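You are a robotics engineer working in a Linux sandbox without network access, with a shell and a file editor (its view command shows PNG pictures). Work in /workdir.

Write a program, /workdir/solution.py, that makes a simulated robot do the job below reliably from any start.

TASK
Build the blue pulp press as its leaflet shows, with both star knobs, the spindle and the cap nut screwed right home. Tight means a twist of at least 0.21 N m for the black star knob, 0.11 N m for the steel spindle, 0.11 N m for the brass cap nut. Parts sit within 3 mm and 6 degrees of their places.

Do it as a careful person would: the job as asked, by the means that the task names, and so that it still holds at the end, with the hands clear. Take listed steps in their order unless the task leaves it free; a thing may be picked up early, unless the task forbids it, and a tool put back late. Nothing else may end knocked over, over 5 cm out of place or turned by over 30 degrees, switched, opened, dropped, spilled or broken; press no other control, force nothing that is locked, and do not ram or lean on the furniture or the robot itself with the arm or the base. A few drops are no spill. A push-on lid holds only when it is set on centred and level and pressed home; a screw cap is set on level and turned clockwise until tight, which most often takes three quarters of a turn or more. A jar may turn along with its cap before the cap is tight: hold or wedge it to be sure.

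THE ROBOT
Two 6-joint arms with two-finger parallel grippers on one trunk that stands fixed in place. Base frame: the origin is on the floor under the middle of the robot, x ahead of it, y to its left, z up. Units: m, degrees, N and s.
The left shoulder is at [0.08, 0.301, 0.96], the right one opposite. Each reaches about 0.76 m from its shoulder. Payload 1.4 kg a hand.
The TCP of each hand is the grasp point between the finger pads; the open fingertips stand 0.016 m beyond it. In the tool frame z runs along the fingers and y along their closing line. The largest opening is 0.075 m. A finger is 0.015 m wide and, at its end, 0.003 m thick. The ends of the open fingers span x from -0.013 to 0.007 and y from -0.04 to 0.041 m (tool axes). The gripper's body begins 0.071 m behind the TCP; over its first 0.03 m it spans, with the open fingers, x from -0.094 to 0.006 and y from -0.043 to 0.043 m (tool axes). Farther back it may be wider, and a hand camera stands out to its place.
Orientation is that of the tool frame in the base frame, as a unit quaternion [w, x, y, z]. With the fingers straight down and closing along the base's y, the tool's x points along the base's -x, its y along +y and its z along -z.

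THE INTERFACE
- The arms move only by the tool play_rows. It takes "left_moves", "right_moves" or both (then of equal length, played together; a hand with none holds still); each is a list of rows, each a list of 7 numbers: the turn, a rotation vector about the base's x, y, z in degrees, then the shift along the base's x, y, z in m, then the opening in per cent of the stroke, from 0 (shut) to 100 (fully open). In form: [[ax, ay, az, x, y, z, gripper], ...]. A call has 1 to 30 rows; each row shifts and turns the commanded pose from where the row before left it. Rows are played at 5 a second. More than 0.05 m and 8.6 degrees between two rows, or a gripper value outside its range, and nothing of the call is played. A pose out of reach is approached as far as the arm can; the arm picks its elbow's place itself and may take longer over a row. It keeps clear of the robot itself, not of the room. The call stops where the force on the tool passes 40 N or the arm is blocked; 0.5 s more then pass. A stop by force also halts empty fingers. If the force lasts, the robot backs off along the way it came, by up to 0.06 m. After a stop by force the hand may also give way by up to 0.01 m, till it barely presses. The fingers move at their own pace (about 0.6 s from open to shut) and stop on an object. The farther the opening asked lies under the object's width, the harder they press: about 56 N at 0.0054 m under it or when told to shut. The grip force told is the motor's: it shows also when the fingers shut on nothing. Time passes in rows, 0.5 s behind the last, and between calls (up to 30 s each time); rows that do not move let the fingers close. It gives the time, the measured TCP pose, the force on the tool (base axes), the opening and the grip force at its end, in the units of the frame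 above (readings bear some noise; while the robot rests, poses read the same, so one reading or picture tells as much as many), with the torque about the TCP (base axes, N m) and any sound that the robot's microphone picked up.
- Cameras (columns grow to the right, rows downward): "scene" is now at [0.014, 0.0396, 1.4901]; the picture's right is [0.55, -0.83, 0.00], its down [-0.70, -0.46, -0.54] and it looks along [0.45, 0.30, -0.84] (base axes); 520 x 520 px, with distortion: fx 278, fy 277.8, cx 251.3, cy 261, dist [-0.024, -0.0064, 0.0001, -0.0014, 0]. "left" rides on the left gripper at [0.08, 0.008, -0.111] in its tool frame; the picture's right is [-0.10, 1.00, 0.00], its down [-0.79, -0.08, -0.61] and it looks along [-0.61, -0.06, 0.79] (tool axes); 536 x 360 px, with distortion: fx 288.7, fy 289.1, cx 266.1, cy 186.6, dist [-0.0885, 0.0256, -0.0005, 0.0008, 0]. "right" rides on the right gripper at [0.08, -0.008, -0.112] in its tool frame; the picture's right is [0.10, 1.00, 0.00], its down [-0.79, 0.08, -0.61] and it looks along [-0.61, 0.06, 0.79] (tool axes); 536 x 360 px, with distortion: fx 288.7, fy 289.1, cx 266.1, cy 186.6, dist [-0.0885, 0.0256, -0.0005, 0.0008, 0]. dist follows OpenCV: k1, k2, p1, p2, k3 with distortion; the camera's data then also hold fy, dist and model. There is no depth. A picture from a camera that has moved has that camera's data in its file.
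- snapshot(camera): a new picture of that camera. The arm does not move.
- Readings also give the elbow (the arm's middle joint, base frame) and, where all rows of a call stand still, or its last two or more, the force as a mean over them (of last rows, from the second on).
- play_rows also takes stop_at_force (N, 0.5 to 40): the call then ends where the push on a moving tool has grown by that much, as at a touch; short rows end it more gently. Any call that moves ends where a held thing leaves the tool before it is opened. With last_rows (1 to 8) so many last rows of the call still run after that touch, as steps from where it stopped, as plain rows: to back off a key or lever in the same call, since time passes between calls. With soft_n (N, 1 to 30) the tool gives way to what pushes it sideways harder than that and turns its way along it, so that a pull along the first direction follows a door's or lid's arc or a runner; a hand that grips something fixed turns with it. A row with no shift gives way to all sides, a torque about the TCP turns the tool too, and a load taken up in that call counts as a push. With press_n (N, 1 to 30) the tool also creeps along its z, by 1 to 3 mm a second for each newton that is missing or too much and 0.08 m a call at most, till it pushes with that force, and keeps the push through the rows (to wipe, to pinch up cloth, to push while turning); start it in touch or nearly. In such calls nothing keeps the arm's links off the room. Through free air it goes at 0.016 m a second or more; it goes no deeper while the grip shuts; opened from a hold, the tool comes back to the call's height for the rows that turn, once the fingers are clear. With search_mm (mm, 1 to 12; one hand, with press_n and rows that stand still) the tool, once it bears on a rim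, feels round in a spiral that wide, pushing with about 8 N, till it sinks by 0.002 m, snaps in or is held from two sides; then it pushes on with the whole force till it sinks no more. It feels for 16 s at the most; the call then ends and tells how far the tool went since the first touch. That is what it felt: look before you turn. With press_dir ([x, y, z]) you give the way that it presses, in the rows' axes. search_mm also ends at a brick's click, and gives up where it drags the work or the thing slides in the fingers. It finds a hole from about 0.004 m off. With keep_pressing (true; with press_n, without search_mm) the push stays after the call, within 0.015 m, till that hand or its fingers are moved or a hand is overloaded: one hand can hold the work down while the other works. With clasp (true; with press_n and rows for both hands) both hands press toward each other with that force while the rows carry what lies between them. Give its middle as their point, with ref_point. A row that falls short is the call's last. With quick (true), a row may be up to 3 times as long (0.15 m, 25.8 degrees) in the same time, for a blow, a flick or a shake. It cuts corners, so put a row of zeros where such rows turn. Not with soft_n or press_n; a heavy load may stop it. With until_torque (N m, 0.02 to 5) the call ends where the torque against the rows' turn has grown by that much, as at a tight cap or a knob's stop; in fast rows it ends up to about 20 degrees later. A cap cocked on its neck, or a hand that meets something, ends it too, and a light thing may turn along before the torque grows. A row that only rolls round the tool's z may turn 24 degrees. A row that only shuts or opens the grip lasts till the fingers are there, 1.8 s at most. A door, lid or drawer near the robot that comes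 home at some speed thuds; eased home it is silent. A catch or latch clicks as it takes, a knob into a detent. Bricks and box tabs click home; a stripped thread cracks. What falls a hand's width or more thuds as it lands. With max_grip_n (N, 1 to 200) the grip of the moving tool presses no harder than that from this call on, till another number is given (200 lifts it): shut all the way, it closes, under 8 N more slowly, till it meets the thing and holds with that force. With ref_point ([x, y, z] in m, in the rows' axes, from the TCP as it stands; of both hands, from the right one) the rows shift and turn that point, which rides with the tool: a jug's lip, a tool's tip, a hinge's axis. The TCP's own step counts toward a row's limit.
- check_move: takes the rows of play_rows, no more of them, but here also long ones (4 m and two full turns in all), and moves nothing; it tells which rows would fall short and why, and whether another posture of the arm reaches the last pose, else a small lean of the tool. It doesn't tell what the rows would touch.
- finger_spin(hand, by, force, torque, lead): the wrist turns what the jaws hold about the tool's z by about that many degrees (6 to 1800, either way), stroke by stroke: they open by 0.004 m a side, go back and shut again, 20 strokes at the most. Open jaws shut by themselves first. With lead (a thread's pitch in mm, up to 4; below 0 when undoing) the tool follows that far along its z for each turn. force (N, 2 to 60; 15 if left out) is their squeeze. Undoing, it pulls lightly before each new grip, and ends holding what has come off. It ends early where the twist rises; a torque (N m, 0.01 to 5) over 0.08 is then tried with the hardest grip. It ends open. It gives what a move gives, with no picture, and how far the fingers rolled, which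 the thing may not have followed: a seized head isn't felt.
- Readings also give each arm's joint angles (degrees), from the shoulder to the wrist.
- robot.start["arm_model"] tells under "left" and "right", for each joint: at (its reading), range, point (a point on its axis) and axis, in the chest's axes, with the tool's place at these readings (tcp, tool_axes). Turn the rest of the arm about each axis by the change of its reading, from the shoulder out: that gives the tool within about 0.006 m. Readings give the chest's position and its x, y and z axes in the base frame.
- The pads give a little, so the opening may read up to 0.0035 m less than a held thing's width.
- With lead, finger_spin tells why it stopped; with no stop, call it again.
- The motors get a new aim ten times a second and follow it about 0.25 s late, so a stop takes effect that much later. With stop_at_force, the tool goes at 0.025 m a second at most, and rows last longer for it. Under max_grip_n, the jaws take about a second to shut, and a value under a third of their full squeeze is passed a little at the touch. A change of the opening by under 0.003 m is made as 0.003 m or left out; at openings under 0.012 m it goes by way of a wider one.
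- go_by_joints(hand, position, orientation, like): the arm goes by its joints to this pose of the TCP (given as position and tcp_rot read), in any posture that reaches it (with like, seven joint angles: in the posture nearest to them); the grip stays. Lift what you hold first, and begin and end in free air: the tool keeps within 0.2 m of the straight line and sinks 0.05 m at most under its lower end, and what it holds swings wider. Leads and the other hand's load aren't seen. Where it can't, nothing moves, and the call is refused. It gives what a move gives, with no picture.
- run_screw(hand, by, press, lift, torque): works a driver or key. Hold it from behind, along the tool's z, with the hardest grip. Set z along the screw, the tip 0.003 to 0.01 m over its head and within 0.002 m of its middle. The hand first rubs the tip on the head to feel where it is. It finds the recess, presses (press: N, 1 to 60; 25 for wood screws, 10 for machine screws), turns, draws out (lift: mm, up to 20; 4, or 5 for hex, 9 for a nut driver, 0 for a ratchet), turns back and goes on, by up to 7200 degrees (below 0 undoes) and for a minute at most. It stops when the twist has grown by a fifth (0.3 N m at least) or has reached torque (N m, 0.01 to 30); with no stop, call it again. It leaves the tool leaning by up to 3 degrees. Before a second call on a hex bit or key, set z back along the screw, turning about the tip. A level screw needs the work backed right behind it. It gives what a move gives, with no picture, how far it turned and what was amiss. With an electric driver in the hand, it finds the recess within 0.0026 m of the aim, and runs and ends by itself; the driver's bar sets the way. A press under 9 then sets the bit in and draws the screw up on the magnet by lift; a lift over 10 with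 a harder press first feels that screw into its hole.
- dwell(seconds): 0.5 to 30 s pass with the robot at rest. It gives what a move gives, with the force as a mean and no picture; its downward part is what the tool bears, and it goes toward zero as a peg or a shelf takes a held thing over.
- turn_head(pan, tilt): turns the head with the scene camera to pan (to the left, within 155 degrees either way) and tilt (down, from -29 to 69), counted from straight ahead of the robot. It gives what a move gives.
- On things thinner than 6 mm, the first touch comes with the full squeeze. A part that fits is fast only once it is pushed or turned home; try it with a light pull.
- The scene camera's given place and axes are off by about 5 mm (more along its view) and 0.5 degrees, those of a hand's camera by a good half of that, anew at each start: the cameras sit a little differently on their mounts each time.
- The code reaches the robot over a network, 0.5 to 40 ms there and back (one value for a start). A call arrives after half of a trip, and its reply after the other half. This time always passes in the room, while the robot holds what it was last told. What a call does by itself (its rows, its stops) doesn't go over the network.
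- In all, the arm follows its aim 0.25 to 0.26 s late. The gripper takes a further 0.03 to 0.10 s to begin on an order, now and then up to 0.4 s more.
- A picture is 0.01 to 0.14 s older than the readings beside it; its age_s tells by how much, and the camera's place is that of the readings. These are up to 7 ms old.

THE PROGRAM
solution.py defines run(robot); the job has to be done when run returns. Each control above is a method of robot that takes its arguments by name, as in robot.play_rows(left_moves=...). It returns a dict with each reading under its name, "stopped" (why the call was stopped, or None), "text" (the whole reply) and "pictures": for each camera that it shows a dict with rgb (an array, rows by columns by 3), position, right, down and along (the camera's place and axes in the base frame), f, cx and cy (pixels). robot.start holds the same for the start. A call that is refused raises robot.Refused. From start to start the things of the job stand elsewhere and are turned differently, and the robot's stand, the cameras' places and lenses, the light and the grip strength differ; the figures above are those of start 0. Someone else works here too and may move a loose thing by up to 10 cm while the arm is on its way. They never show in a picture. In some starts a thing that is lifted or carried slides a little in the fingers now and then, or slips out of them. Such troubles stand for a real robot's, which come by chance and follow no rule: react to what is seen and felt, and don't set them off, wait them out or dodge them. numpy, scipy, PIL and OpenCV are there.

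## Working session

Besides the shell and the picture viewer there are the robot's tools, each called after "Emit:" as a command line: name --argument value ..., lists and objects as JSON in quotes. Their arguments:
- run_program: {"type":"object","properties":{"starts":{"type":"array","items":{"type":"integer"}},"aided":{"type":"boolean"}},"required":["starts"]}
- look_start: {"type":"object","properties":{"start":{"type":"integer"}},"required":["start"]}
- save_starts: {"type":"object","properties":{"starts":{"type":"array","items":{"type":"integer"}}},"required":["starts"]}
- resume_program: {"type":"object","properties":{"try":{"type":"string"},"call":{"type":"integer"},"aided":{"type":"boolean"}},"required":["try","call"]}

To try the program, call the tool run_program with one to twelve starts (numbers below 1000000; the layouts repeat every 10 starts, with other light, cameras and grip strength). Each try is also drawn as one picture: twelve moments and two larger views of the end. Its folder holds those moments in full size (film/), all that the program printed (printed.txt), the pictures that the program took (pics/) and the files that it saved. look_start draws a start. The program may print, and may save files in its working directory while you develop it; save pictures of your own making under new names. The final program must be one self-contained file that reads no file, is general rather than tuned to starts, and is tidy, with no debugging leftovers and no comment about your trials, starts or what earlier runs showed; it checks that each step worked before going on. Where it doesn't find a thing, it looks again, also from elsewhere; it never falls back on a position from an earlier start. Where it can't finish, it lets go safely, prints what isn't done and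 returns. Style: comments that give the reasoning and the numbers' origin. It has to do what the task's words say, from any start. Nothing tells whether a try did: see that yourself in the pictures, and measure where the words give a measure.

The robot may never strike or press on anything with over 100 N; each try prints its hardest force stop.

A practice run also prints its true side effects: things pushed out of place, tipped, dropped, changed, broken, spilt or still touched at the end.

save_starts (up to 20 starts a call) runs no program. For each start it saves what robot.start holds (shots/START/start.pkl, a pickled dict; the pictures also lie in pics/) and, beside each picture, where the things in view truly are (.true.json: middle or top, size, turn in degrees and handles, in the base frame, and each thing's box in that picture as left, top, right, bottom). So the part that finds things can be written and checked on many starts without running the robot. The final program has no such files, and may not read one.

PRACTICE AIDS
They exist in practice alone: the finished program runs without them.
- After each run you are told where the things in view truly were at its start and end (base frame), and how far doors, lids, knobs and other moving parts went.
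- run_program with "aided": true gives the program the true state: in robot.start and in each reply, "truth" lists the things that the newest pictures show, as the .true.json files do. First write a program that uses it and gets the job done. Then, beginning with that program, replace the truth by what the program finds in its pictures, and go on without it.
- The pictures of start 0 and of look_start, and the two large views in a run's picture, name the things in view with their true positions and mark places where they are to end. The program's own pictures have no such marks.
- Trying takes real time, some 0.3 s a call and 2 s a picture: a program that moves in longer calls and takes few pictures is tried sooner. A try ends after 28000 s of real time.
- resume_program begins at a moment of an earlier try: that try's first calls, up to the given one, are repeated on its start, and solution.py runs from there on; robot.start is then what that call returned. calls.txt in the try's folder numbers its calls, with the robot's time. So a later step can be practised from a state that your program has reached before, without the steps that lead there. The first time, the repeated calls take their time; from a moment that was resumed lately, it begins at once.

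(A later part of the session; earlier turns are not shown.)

View /workdir/pics/a.png

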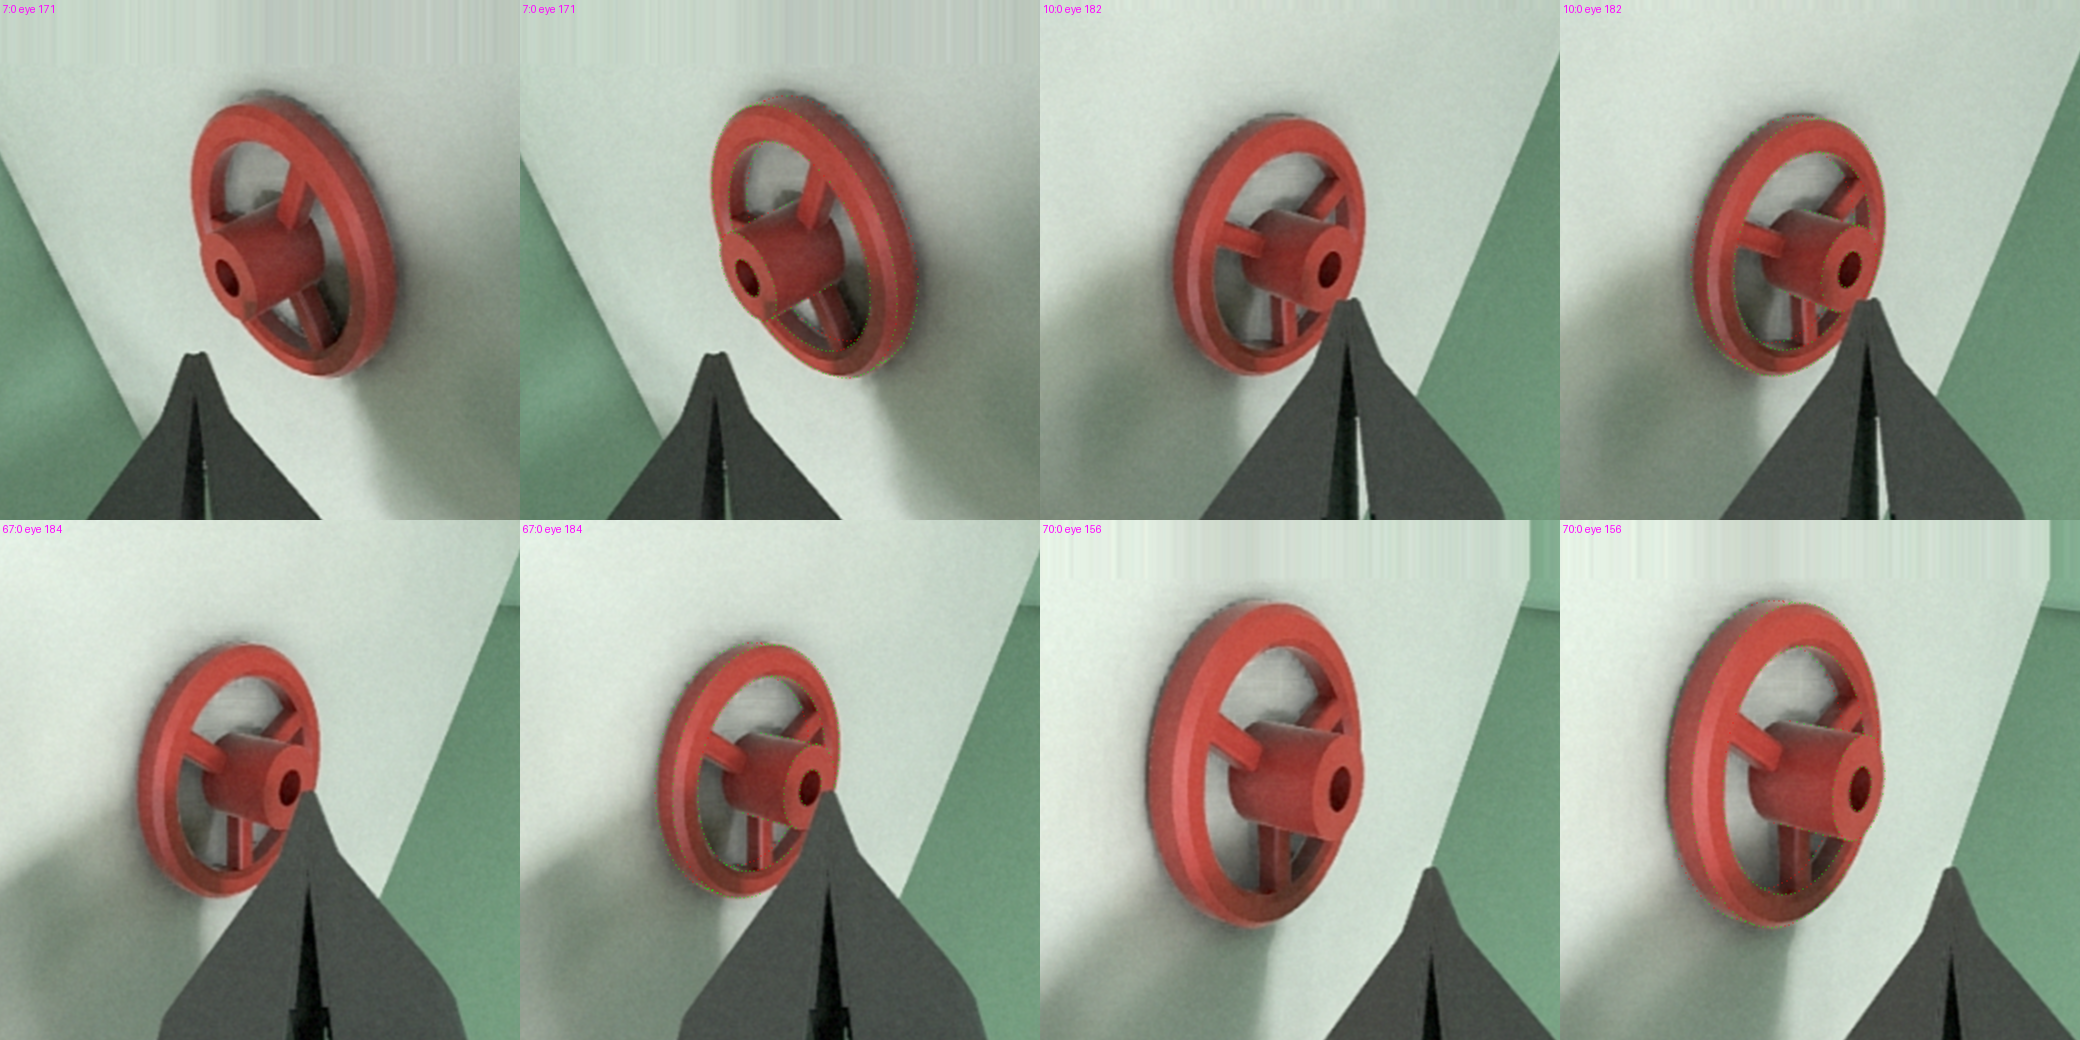

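```bash
cd /workdir && ls && wc -l src/*.py dev/*.py && cat src/10_shapes.py src/20_parts.py
```

```text
F.pkl
G.pkl
a1.py
a2.py
a3.py
a4.py
a5.py
a6.py
a7.py
a8.py
a9.py
b1.py
b2.py
b3.py
b4.py
b5.py
build.py
c1.py
c2.py
c3.py
c4.py
c5.py
c6.py
cams.pkl
cams2.pkl
cl.py
d1.py
d2.py
d3.py
d4.py
d5.py
d6.py
d7.py
d8.py
d9.py
dev
ds
dsu.py
e.py
e1.py
e2.py
e3.py
e4.py
e5.py
e6.py
e7.py
e8.py
e9.py
ed.py
exp
kin.py
lay.py
lay2.py
lays.pkl
lint.py
m1.py
m2.py
m3.py
m4.py
m5.py
m6.py
m7.py
m8.py
m9.py
mk_lay.py
mock.py
off.py
old
p1.py
p2.py
p3.py
pics
plot.py
r1.py
resume.txt
rk.py
rk2.py
rk3.py
runs
s1.py
s2.py
s3.py
s4.py
s5.py
s6.py
s7.py
s8.py
sh.py
sh2.py
sheet.py
shots
solution.py
sp.pkl
sp2.pkl
spd.py
src
start0
util.py
v.py
v2.py
v3.py
   342 src/10_shapes.py
    88 src/20_parts.py
   148 src/30_kinematics.py
   175 src/40_vision.py
   226 src/45_search.py
   231 src/50_arm.py
   169 src/60_room.py
   365 src/70_survey.py
   207 src/75_planning.py
   288 src/80_handling.py
    79 src/85_screwing.py
   143 src/90_run.py
     5 dev/cfg.py
   102 dev/log.py
    53 dev/t_go.py
    41 dev/t_knob.py
    26 dev/t_settle.py
    19 dev/t_survey.py
    41 dev/t_sync.py
  2748 total
"""Builds the blue pulp press in the order of its leaflet.

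Lengths are in m and angles in degrees, but shapes are drawn up in mm. A pose is a
4 x 4 matrix; most functions also take whole stacks of them.
"""
import copy
import functools
import itertools
from typing import NamedTuple

import cv2
import numpy as np
from scipy.optimize import least_squares
from scipy.sparse.csgraph import dijkstra
from scipy.spatial import ConvexHull, cKDTree
from scipy.spatial.distance import cdist
from scipy.spatial.transform import Rotation

MM = 0.001


# ---------------------------------------------------------------------------- poses

def shift(x=0.0, y=0.0, z=0.0):
    x, y, z = np.broadcast_arrays(x, y, z)
    T = np.tile(np.eye(4), x.shape + (1, 1))
    T[..., :3, 3] = np.stack([x, y, z], -1)
    return T


def turn(axis, degrees):
    a = np.radians(degrees)
    i, j = {"x": (1, 2), "y": (2, 0), "z": (0, 1)}[axis]
    T = np.tile(np.eye(4), np.shape(a) + (1, 1))
    T[..., i, i] = T[..., j, j] = np.cos(a)
    T[..., j, i], T[..., i, j] = np.sin(a), -np.sin(a)
    return T


def pose(R, p):
    T = shift(*np.moveaxis(np.asarray(p, float), -1, 0))
    T[..., :3, :3] = R
    return T


def inverse(T):
    R = np.swapaxes(T[..., :3, :3], -1, -2)
    return pose(R, -(R @ T[..., :3, 3:])[..., 0])


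def squared(T):
    """T with its axes at right angles again; rounding errors would grow with each update."""
    U, _, V = np.linalg.svd(T[:3, :3])
    return pose(U @ V, T[:3, 3])


def carried(T, points):
    """Points of the frame T, in the frame that T is given in."""
    moved = np.asarray(points) @ np.swapaxes(T[..., :3, :3], -1, -2)
    return moved + (T[..., :3, 3] if np.ndim(points) == 1 else T[..., None, :3, 3])


def nudged(T, twist):
    """T turned about its own origin (twist[:3]) and shifted (twist[3:]), in outer axes."""
    R = Rotation.from_rotvec(twist[..., :3], degrees=True).as_matrix()
    return pose(R @ T[..., :3, :3], T[..., :3, 3] + twist[..., 3:])


def gap(A, B):
    """The twist that takes pose A to pose B."""
    R = B[..., :3, :3] @ np.swapaxes(A[..., :3, :3], -1, -2)
    return np.concatenate([Rotation.from_matrix(R).as_rotvec(degrees=True),
                           B[..., :3, 3] - A[..., :3, 3]], -1)


def norm(v):
    return np.sqrt(np.sum(np.square(v), -1))


def unit(v):
    return v / (norm(v)[..., None] + 1e-12)


def bearing(v):
    return np.degrees(np.arctan2(v[..., 1], v[..., 0]))


def wrapped(angle, period=360):
    return (angle + period / 2) % period - period / 2


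def lean(T):
    """Angle between a pose's z and the vertical."""
    return np.degrees(np.arccos(np.clip(T[..., 2, 2], -1, 1)))


def grid(*axes):
    return [a.ravel() for a in np.meshgrid(*axes, indexing="ij")]


class Frame:
    """A pose that may ride on another: a part on the press or in a hand, a hand's camera."""

    def __init__(self, local, parent=None):
        self.local, self.parent = local, parent

    @property
    def T(self):
        return self.local if self.parent is None else self.parent.T @ self.local

    @T.setter
    def T(self, T):
        self.local = squared(T if self.parent is None else inverse(self.parent.T) @ T)

    def attach(self, parent):
        T, self.parent = self.T, parent
        self.T = T

    def chain(self):
        return [self] + (self.parent.chain() if self.parent else [])


# --------------------------------------------------------------------------- solids
# One description of each thing serves for its edges in a picture, for what it hides
# and for the room that the arms have to leave it.

EDGE_STEP = 2 * MM      # about 3 px in a hand's close view: samples are near independent


def steps(length, least=2):
    """Evenly spread fractions along an edge."""
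    n = max(least, int(length / EDGE_STEP))
    return (np.arange(n)[:, None] + 0.5) / n


class Tube:
    """A cylinder or cone about z. `seen` lists the edges worth matching: the rims at its
    bottom and top, the bore's rims over and under, and the sides."""

    def __init__(self, z0, z1, r, bore=0, top=None, at=np.eye(4), seen="btous"):
        self.z0, self.z1, self.r0, self.bore = z0 * MM, z1 * MM, r * MM, bore * MM
        self.r1 = self.r0 if top is None else top * MM
        self.at, self.seen = at, seen

    def radius(self, z):
        return self.r0 + (self.r1 - self.r0) * (z - self.z0) / (self.z1 - self.z0)

    @staticmethod
    def ring(r, z):
        a = 2 * np.pi * steps(2 * np.pi * r, 12)
        c, s = np.cos(a), np.sin(a)
        return np.c_[r * c, r * s, z + 0 * a], np.c_[-s, c, 0 * a]

    def rims(self):
        for key, r, z in (("b", self.r0, self.z0), ("t", self.r1, self.z1),
                          ("o", self.bore, self.z1), ("u", self.bore, self.z0)):
            if key in self.seen and r > 0:
                yield self.ring(r, z)

    def skin(self):
        heights = np.linspace(self.z0, self.z1, 2 + int((self.z1 - self.z0) / (15 * MM)))
        return np.concatenate([self.ring(self.radius(z), z)[0][::4] for z in heights])

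    def sides(self, eye):
        r, d = self.radius(eye[2]), norm(eye[:2])
        if "s" in self.seen and abs(r) < d:
            for a in np.arctan2(eye[1], eye[0]) + np.array([-1, 1]) * np.arccos(r / d):
                u = np.array([np.cos(a), np.sin(a)])
                yield segment(np.r_[self.r0 * u, self.z0], np.r_[self.r1 * u, self.z1])

    def blocks(self, P, D, slack):
        """Whether the segments from P to P + D run through it, deeper than `slack`."""
        dz = np.where(np.abs(D[:, 2]) < 1e-9, 1e-9, D[:, 2])
        ends = (np.array([[self.z0 + slack], [self.z1 - slack]]) - P[:, 2]) / dz
        t0, t1 = np.maximum(ends.min(0), 0), np.minimum(ends.max(0), 1)
        p, d = P[:, :2], D[:, :2]
        nearest = np.clip(-(p * d).sum(1) / ((d * d).sum(1) + 1e-15), t0, t1)
        t = np.stack([t0, nearest, t1])
        r = norm(p + d * t[..., None])
        inside = (r < self.radius(P[:, 2] + t * dz) - slack).any(0)
        return (t1 > t0) & inside & (r.max(0) > (self.bore + slack if self.bore else -1))

    def distance(self, P):
        r, z = norm(P[:, :2]), P[:, 2]
        aside = r - self.radius(np.clip(z, self.z0, self.z1))
        return outside(np.maximum(aside, self.bore - r) if self.bore else aside,
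                       np.maximum(z - self.z1, self.z0 - z))


class Hull:
    """The convex body round some points, with no edges to match."""

    def __init__(self, corners, at=np.eye(4)):
        self.corners, self.at = np.array(corners) * MM, at
        self.planes = np.unique(ConvexHull(self.corners).equations.round(9), axis=0)

    def rims(self):
        return ()

    def sides(self, eye):
        return ()

    def skin(self):
        return self.corners

    def blocks(self, P, D, slack):
        rate = D @ self.planes[:, :3].T
        rate[np.abs(rate) < 1e-9] = 1e-9
        t = -(P @ self.planes[:, :3].T + self.planes[:, 3] + slack) / rate
        return np.where(rate < 0, t, 0).max(1) < np.where(rate > 0, t, 1).min(1).clip(None, 1)

    def distance(self, P):
        return (P @ self.planes[:, :3].T + self.planes[:, 3]).max(1)


class Prism(Hull):
    """A convex outline drawn up along z."""

    def __init__(self, z0, z1, outline, at=np.eye(4), seen="bts"):
        super().__init__([(x, y, z) for z in (z0, z1) for x, y in outline], at)
        self.loops, self.seen = self.corners.reshape(2, -1, 3), seen

    def rims(self):
        for key, loop in zip("bt", self.loops):
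            if key in self.seen:
                sides = np.roll(loop, -1, 0) - loop
                run = np.r_[0, np.cumsum(norm(sides))]
                along = steps(run[-1])[:, 0] * run[-1]
                i = np.searchsorted(run, along) - 1
                yield loop[i] + unit(sides[i]) * (along - run[i])[:, None], unit(sides[i])

    def sides(self, eye):
        if "s" in self.seen:
            low, high = self.loops
            a = wrapped(bearing(low - eye) - bearing(low.mean(0) - eye))
            for i in (a.argmin(), a.argmax()):
                yield segment(low[i], high[i])

    def skin(self):
        return np.concatenate([self.corners] + [P[::5] for P, _ in self.rims()])


class Outline(Hull):
    """A line of edges that hides nothing."""

    def __init__(self, corners, at=np.eye(4)):
        self.corners, self.at = np.array(corners) * MM, at

    def rims(self):
        return [segment(a, b) for a, b in zip(self.corners, self.corners[1:])]

    def blocks(self, P, D, slack):
        return np.zeros(len(P), bool)

    def distance(self, P):
        return np.ones(len(P))


def segment(a, b):
    t = steps(norm(b - a))
    return a + t * (b - a), np.tile(unit(b - a), (len(t), 1))


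def outside(a, b):
    """Distance from a body, given the distances across it and along it."""
    return np.where((a > 0) & (b > 0), np.hypot(a, b), np.maximum(a, b))


def rounded(centres, r):
    """Outline round circles of radius r whose centres are listed anticlockwise."""
    c = np.array(centres, float)
    facing = bearing(np.roll(c, -1, 0) - c) - 90
    points = []
    for centre, start, end in zip(c, np.roll(facing, 1), facing):
        a = np.radians(start + np.linspace(0, (end - start) % 360, 5))
        points += list(centre + r * np.c_[np.cos(a), np.sin(a)])
    return points


def box(x0, x1, y0, y1, r=0):
    corners = [(x1 - r, y0 + r), (x1 - r, y1 - r), (x0 + r, y1 - r), (x0 + r, y0 + r)]
    return rounded(corners, r) if r else corners


def at(x=0, y=0, z=0):
    return shift(x * MM, y * MM, z * MM)


class Shape:
    """Solids that make up one rigid thing."""

    def __init__(self, *solids):
        self.solids = [(s, inverse(s.at)) for s in solids]
        self.skin = np.concatenate([carried(s.at, s.skin()) for s in solids])
        self.centre = (self.skin.min(0) + self.skin.max(0)) / 2
        self.radius = norm(self.skin - self.centre).max()
        self.rims = [(np.zeros((0, 3)),) * 2]
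        for s in solids:
            middle = s.skin().mean(0)[2]
            for P, tangent in s.rims():
                # Where a rim only runs through a neighbouring solid there is no edge.
                probe = carried(s.at, P + [0, 0, MM] * np.sign(middle - P[:, 2:]))
                open_ = np.ones(len(P), bool)
                for other, back in self.solids:
                    if other is not s:
                        open_ &= other.distance(carried(back, probe)) > -0.1 * MM
                self.rims.append((carried(s.at, P[open_]), tangent[open_] @ s.at[:3, :3].T))

    def edges(self, eye):
        """Points on its edges as seen from `eye`, and the edges' directions there."""
        found = self.rims + [(carried(s.at, P), tangent @ s.at[:3, :3].T)
                             for s, back in self.solids for P, tangent in s.sides(carried(back, eye))]
        return [np.concatenate(a) for a in zip(*found)]

    def hides(self, P, eye):
        hidden = np.zeros(len(P), bool)
        near = np.flatnonzero(passing(P, eye, self.centre[None])[:, 0] < self.radius + MM)
        for s, back in self.solids if len(near) else ():
            Q = carried(back, P[near])
            hidden[near] |= s.blocks(Q, carried(back, eye) - Q, 0.3 * MM)
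        return hidden

    def distance(self, P):
        return np.min([s.distance(carried(back, P)) for s, back in self.solids], 0)


def passing(P, eye, centres):
    """How near the lines of sight from `eye` to the points P pass the centres."""
    D, C = P - eye, centres - eye
    along, length = D @ C.T, (D * D).sum(1)[:, None] + 1e-12
    t = np.clip(along / length, 0, 1)
    return np.sqrt(np.maximum((C * C).sum(1) - 2 * t * along + t * t * length, 0))


class Thing(Frame):
    def __init__(self, name, shape, T, parent=None):
        super().__init__(T, parent)
        self.name, self.shape = name, shape

    def hides(self, P, eye):
        back = inverse(self.T)
        return self.shape.hides(carried(back, P), carried(back, eye))


# ------------------------------------------------------------------------ the press
# Sizes in mm, measured in close pictures of the parts. Each part's origin is the middle
# of its underside as it sits in the press. The base's x runs through both rods and its
# tongue points along -y.

RODS = (-75, 75)
ROD_TOP = 176
CUP_RING = -82.4

SHAPES = {
    "base": Shape(
        Prism(0, 11.5, box(-97.7, 97.7, -53.7, 53.7, 18), seen="bt"),
        Prism(0, 11.5, box(-30.8, 30.8, -112.7, 0, 18), seen="bt"),
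        Tube(11.5, 16.8, 24.5, 22.4, at=at(y=CUP_RING), seen="o"),
        Tube(11.5, 46, 39.2, top=30.3, seen="bs"),
        Tube(46, 52.5, 48.4, seen=""),
        Tube(46, 61, 51.7, 48.2, seen="btos"),
        *[Tube(11.5, 62, 15.4, top=11.9, at=at(x)) for x in RODS],
        *[Tube(62, ROD_TOP, 4, at=at(x), seen="ts") for x in RODS]),
    "cup": Shape(Tube(1.4, 32.4, 20, 19.9, top=23, seen="btos"), Tube(0, 2, 19, seen="")),
    "dish": Shape(
        Tube(0, 21.6, 46, 43, seen="btos"), Tube(0, 4, 43, seen="t"), Tube(4, 13, 3, seen="s"),
        Tube(45, 74.8, 6.8, 3.2, at=at(z=7.7) @ turn("x", 90), seen="tos"),
        *[Prism(4, 12, box(35, 43, -4, 4), at=turn("z", a), seen="")
          for a in (45, 135, 225, 315)]),
    "disc": Shape(Tube(0, 14, 29, 4.1)),
    "basket": Shape(Tube(0, 60, 34, 31)),
    "ram": Shape(Tube(0, 8, 30), Tube(8, 60, 10.6)),
    "pillar": Shape(Tube(0, 80, 10, 5.3)),
    "yoke": Shape(
        Prism(0, 18, box(-66, -10, -10, 10), seen="bt"),
        Prism(0, 18, box(10, 66, -10, 10), seen="bt"),
        Tube(0, 18, 17.9, 8, seen="bts"), Tube(18, 22, 13, 9, seen="btos"),
        *[Tube(0, 18, 14.9, 4.5, at=at(x)) for x in RODS]),
    "knob": Shape(
        Prism(7, 21, rounded([(10.8 * np.sin(a), -10.8 * np.cos(a))
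                              for a in np.radians(range(0, 360, 72))], 5.7)),
        Tube(0, 7, 9, seen="bs"), Tube(20.5, 21, 4, seen="t")),
    "spindle": Shape(
        Tube(0, 2, 4.8, top=6.4, seen="b"), Tube(2, 37, 6.5, seen="s"), Tube(37, 53, 14.2),
        Tube(53, 76, 4.9, seen="ts"), Tube(76, 86, 2.9, seen="ts")),
    "wheel": Shape(Tube(0.5, 7.5, 40, 31), Tube(0, 23.7, 13.1, 5.4, seen="tos")),
    "nut": Shape(Tube(0, 12, 12.5), Tube(12, 15.8, 11.1, top=9, seen="s"),
                 Tube(15.8, 19.6, 9, top=3, seen="s")),
    "holder": Shape(
        Prism(0, 7.5, box(-26, 26, -75, 75, 6), seen="bt"),
        Tube(7.5, 47, 14, 8, at=at(y=52), seen="btos"),
        *[Tube(7.5, 30, 3.5, at=at(y=y), seen="") for y in (-4, -54)]),
    "leaflet": Shape(
        Prism(-8, 0, box(-213, 213, -5, 320), at=at(z=6) @ turn("x", 56), seen=""),
        Outline([(-213, 100, 0), (-213, 0, 0), (213, 0, 0), (213, 100, 0)],
                at=at(z=6) @ turn("x", 52))),
}


class Part(NamedTuple):
    """How a part is held and where it goes; lengths in mm."""
    pinch: float        # height at which the fingers take it
    width: float        # its width there
    squeeze: float      # N
    weight: float       # N, from its size and material
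    host: str           # the part that guides it to its place
    seats: list         # that place, in the host's frame
    entry: float        # height over the seat at which the host begins to guide it
    play: float         # how far off centre it still goes in
    turns: int = 0      # how many turned positions look and fit alike; 0 for a round part
    thread: float = 0   # height over the seat at which it stops sliding and must be turned
    pitch: float = 0
    tight: float = 0    # N m, as the task asks


# In the order of the leaflet.
PARTS = {
    "cup": Part(24, 45, 12, 0.2, "base", [at(y=CUP_RING, z=11.5)], 5.3, 2),
    "dish": Part(16, 6, 40, 0.8, "base", [at(z=52.5)], 8.5, 2, turns=1),
    "disc": Part(12.5, 58, 25, 0.3, "dish", [at(z=4)], 9, 1),
    "basket": Part(48, 68, 25, 0.8, "dish", [at(z=4)], 14, 1),
    "ram": Part(54, 21, 30, 0.3, "basket", [at(z=14)], 46, 1),
    "pillar": Part(60, 20, 30, 0.5, "base", [at(x, z=62) for x in RODS], ROD_TOP - 62, 1.3),
    "yoke": Part(15, 36, 40, 0.8, "base", [at(z=142)], ROD_TOP - 142, 0.8, turns=2),
    "knob": Part(15.5, 32, 20, 0.2, "base", [at(x, z=160) for x in RODS], ROD_TOP - 160, 1,
                 thread=7.5, pitch=1.25, tight=0.21),
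    "spindle": Part(47, 29, 30, 0.8, "yoke", [at(z=-15)], 37, 1, thread=16, pitch=3, tight=0.11),
    "wheel": Part(21, 26, 30, 0.4, "spindle", [at(z=53)], 33, 1),
    "nut": Part(14, 25, 20, 0.3, "spindle", [at(z=77)], 9, 1, thread=6, pitch=1, tight=0.11),
}
```

```bash
cd /workdir && cat dev/log.py dev/t_go.py dev/cfg.py build.py ed.py lint.py
```

```text
import pickle, time, traceback, re, resource
np.set_printoptions(suppress=True,precision=2,linewidth=170)
class Done(Exception):pass
LIMIT=[3600]
class Tap:
    def __init__(s,robot):
        s.r=robot;s.start=robot.start;s.Refused=robot.Refused;s.calls=[];s.truth={};s.last=robot.start;s.t0=time.time();s.note(robot.start)
    def note(s,r):
        T=r.get('truth') or []
        s.now=T
        for t in T: s.truth[(t['name'],tuple(np.round(t['centre'],3)))]=t
    def __getattr__(s,n):
        if n.startswith('__'): raise AttributeError(n)
        f=getattr(s.r,n)
        def g(**k):
            if time.time()-s.t0>LIMIT[0]: LIMIT[0]+=200;raise Done('wall limit')
            r=f(**k);s.note(r)
            if 't' in r and 'left_position' in r:s.last=r
            s.calls.append((n,k,{a:b for a,b in r.items() if a not in('pictures',)}))
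            odd=[l for l in r.get('text','').split('\n') if re.search('sound|heard|thud|crack|click',l)]
            if r.get('stopped') or odd or 'out of reach' in r.get('text',''): say('   !',n,r.get('stopped'),odd,r.get('sound'),[(r.get(a+'_moment'),r.get(a+'_ft_force')) for a in SIDES if a+'_moves' in k])
            return r
        return g
    def __reduce__(s): return (dict,())
MOVES=[]
_move=Arm.move
def move(self,corners,pace=1.0,free=True,*a,**k):
    q0=self.q.copy();r=_move(self,corners,pace,free,*a,**k)
    MOVES.append(dict(arm=self.name,q0=q0,goal=np.array(corners[-1]),q=self.q.copy(),aim=self.aim.copy(),read=self.reading.copy(),way=self.way.copy(),free=free,held=self.held and self.held.name,rest=k.get('rest',3),pace=pace));return r
Arm.move=move
def _gs(s): return {k:v for k,v in s.__dict__.items() if k!='slope'}
def _ss(s,d): s.__dict__.update(d);s.slope=slopes(s.rgb)
View.__getstate__=_gs;View.__setstate__=_ss
class Pk(pickle.Pickler):
    def persistent_id(s,o):
        if isinstance(o,Shape):
            for k,v in SHAPES.items():
                if v is o:return 'S'+k
        if o is TRUNK:return 'T'
        if isinstance(o,Tap):return 'R'
    def reducer_override(s,o):
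        if isinstance(o,type) and o.__name__ in globals() and globals()[o.__name__] is o and o.__module__==Shape.__module__: return (eval,("__import__('builtins').SOL['%s']"%o.__name__,))
        return NotImplemented
import builtins;builtins.SOL=globals()
def dump(o,f):
    with open(f,'wb') as h: Pk(h).dump(o)
LOGF=open('dev.txt','w')
def say(*a): print(*a,file=LOGF,flush=True)
import os
os.makedirs('my',exist_ok=True)
def overlay(v,subjects,things,sc=2,gamma=0.8):
    im=cv2.resize((255*(v.rgb/255.)**gamma).astype(np.uint8),None,fx=sc,fy=sc,interpolation=cv2.INTER_CUBIC)
    for t in subjects:
        P,uv,n,sh=v.edges(t,things)
        if not len(P):continue
        d,w=v.match(uv,n,2)
        for p,ok in zip(uv,(abs(d)<1)&(w>0.1)):
            x,y=((p+.5)*sc-.5).round().astype(int);im[y:y+2,x:x+2]=(0,255,0) if ok else (255,0,0)
    return im
NOTE=[0]
def fmt(x):
    if isinstance(x,np.ndarray) and x.shape==(6,): return str((x*[1,1,1,1e3,1e3,1e3]).round(1))
    if isinstance(x,(float,np.floating)): return '%.4f'%x if abs(x)<.1 else '%.2f'%x
    if isinstance(x,(tuple,list)): return ' '.join(map(fmt,x))
    return str(x)
def note(s,kind,*a):
    if a and (isinstance(a[0],View) or isinstance(a[0],list) and isinstance(a[0][0],View)):
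        V=a[0] if isinstance(a[0],list) else [a[0]];S=a[1] if isinstance(a[1],list) else [a[1]];NOTE[0]+=1
        for i,v in enumerate(V): cv2.imwrite('my/%03d_%d.jpg'%(NOTE[0],i),overlay(v,S,s.things)[:,:,::-1])
        dump(dict(kind=kind,views=V,subjects=S,things=s.things,truth=s.robot.now,arms=s.arms),'my/%03d.pkl'%NOTE[0])
        a=('#%d'%NOTE[0],)+a[2:]
        if S[-1].parent in [x.hand for x in s.arms] and S[-1].name in PARTS: a+=('inhand',(carried(S[-1].local,[0,0,PARTS[S[-1].name].pinch*MM])*1e3).round(1),np.degrees(np.arctan2(-S[-1].local[0,2],-S[-1].local[2,2])).round(1))
    say('[%d]'%(len(s.robot.calls)+s.robot.base),kind,fmt(a))
Room.note=note
Tap.base=0
_trim=Arm.trim
def trim(s,goal,slack,point=np.zeros(3),*aa,**k):
    o=[];p=s.play
    def play(*a,**k):
        p(*a,**k);o.append((gap(s.hand.T@shift(*point),goal@shift(*point))[3:]*1e3).round(1).tolist())
    o.append((gap(s.hand.T@shift(*point),goal@shift(*point))[3:]*1e3).round(1).tolist())
    s.play=play
    try: r=_trim(s,goal,slack,point,*aa,**k)
    finally: del s.play
    say('   trim',str(o[:-1]).replace(' ','').replace('],[',' '),'rot',gap(s.hand.T,goal)[:3].round(1));return r
Arm.trim=trim
def checkpoint(s,tag):
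    n=len(s.robot.calls)+s.robot.base;dump(s,'my/at%d.pkl'%n);say('== checkpoint',tag,n,'t',s.robot.last['t'],'wall',round(time.time()-s.robot.t0),'cpu',round(time.process_time()),'MB',resource.getrusage(0).ru_maxrss//1000)
class Up(pickle.Unpickler):
    def persistent_load(s,k): return SHAPES[k[1:]] if k[0]=='S' else TRUNK if k=='T' else s.R
def restore(R,f):
    u=Up(open(f,'rb'));u.R=R;R.base=int(f.split('/at')[1][:-4]);return u.load()
def truth_of(s,name):
    return [(t['centre'],t.get('yaw'),t.get('tilt')) for t in s.robot.now if t['name'].endswith(name)]
START=int(os.getcwd().split('start')[-1].split('/')[0]) if 'start' in os.getcwd() else -1
say('start',START,os.getcwd())
def true_pose(s,name):
    """truth of the newest pictures, in the program's frame"""
    T=list(s.robot.truth.values());b=[t for t in T if t['name'].endswith('base')][-1];t=[t for t in T if t['name'].endswith(name)][-1]
    TB=shift(*b['centre'][:2],.74)@turn('z',b['yaw']+0.)@at(y=29.5);c=np.array(t['centre'])
    P=shift(*c)@turn('z',t.get('yaw',0)+0.)@turn('y',-t['tilt'])@at(z=-43)
    return s.base.T@inverse(TB)@P
_advance=Job.advance
def advance(s,thing,seat):
    r=_advance(s,thing,seat)
    if r: say('   truth',truth_of(s,thing.name));checkpoint(s,thing.name)
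    if r and thing.name==STRESS.get(START): stress(s,thing,seat,np.arange(2,40,2.5))
    return r
Job.advance=advance
def stress(s,thing,seat,levels):
    arm,grasp,spins=s.plan_strokes(thing,seat)
    s.surround(arm,thing,grasp,spins[0]-bearing((inverse(seat.T)@thing.T)[:3,0]),0.014)
    axis=pose(seat.T[:3,:3],thing.T[:3,3]);arm.grip(0,56);T0=arm.hand.T;k=arm.name
    try:
      for a in levels:
        q=arm.joints(axis@grasp.tool(spins[0]-a));arm.play(arm.aims_along([q]),3);r=s.robot.last
        say('   stress',a,'turned',round(-bearing((arm.hand.T@inverse(T0))[:3,0]),1),'M',r[k+'_moment'],'F',r[k+'_ft_force'],'w',arm.opening)
    except Halted:pass
    arm.relax();arm.grip(grasp.gape(.014));s.eye_on(arm,thing,1);say('   truth',truth_of(s,thing.name),truth_of(s,'base'));arm.rise(.045)
_screw=Screwing.screw
def screw(s,thing,seat):
    say('   truth before',truth_of(s,thing.name));_screw(s,thing,seat)
Screwing.screw=screw
_check=Handling.check_seat
def check_seat(s,arms,thing,seat,rise):
    try:_check(s,arms,thing,seat,rise)
    except Mishap as e:
        say('   truth',truth_of(s,thing.name))
        if thing.name not in LENIENT:raise
        say('   lenient',e);thing.T=seat.T@shift(z=height(thing,seat))
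    if thing.name in LENIENT:
        for a in s.arms:s.look(a)
        t=truth_of(s,thing.name);say('   truth',t)
        if thing.name=='spindle' and t and not rise: thing.T=seat.T@shift(z=t[0][0][2]-.74-.043-.127)
Handling.check_seat=check_seat
_order=Job.order
Job.order=lambda s:[x for x in _order(s) if x[0].name not in SKIP.get(START,())]
_eye=Handling.eye_on
def eye_on(s,arm,thing,reach):
    r=_eye(s,arm,thing,reach)
    if thing.parent: say('   true z',[c[0][2] for c in truth_of(s,thing.name)])
    return r
Handling.eye_on=eye_on
def run(robot):
    R=Tap(robot);s=None
    try:
        s=Job(R);V=s.survey()
        dump(dict(s=s,V=V,truth=list(R.truth.values()),moves=MOVES),'log.pkl');checkpoint(s,'survey')
        say([(t.name,t.T[:3,3].round(3).tolist()) for t in s.things])
        s.build()
    except Done as e:say('done',e)
    except Exception: say(traceback.format_exc())
    try: s.finish()
    except Exception: say(traceback.format_exc())
    dump(dict(moves=MOVES,calls=R.calls),'calls.pkl')
LIMIT[0]=3600
LOW=('cup','dish','disc','basket','ram')
SKIP={42:LOW+('knob',),49:LOW+('knob',),46:LOW+('knob',),43:LOW+('knob',),40:('cup','knob'),41:LOW}
STRESS={43:'spindle',46:'spindle',42:'nut',49:'nut',40:'nut'}
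LENIENT=('spindle','wheel','nut')
"""build.py [dev file ...]: joins src/ (and dev files) into solution.py"""
import glob,sys,os
def source(): return ''.join(open(f).read() for f in sorted(glob.glob('/workdir/src/*.py')))
if __name__=='__main__':
    s=source()+''.join('\n\n'+open(f).read() for f in sys.argv[1:])
    compile(s,'solution.py','exec');open('/workdir/solution.py','w').write(s);print(len(s.split('\n')),'lines')
    os.makedirs('/tmp/chk',exist_ok=True);os.system('cd /tmp/chk && python3 -c "import runpy;runpy.run_path(\'/workdir/solution.py\');print(\'imports\')"')
def sub(f,a,b,n=1):
    import glob
    f=glob.glob('/workdir/src/'+f+'*')[0] if f[0].isdigit() else '/workdir/'+f
    s=open(f).read();assert s.count(a)==n,(f,a,s.count(a));open(f,'w').write(s.replace(a,b))
"""names that are used but never defined, and functions that are never used"""
import ast,builtins,sys,collections
src=open(sys.argv[1] if len(sys.argv)>1 else 'solution.py').read();t=ast.parse(src)
defd=set(dir(builtins));use=collections.Counter();fn=set()
for n in ast.walk(t):
    if isinstance(n,(ast.FunctionDef,ast.ClassDef)):defd.add(n.name);fn.add(n.name)
    if isinstance(n,ast.arg):defd.add(n.arg)
    if isinstance(n,ast.alias):defd.add((n.asname or n.name).split('.')[0])
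    if isinstance(n,ast.ExceptHandler) and n.name:defd.add(n.name)
    if isinstance(n,ast.Name):
        if isinstance(n.ctx,ast.Store):defd.add(n.id);fn.add(n.id)
        else:use[n.id]+=1
    if isinstance(n,ast.Attribute) and isinstance(n.ctx,ast.Load):use[n.attr]+=1
names={n.id for n in ast.walk(t) if isinstance(n,ast.Name) and isinstance(n.ctx,ast.Load)}
print('undefined',names-defd);print('unused',sorted(f for f in fn if not use[f] and not f.startswith('_')))
```

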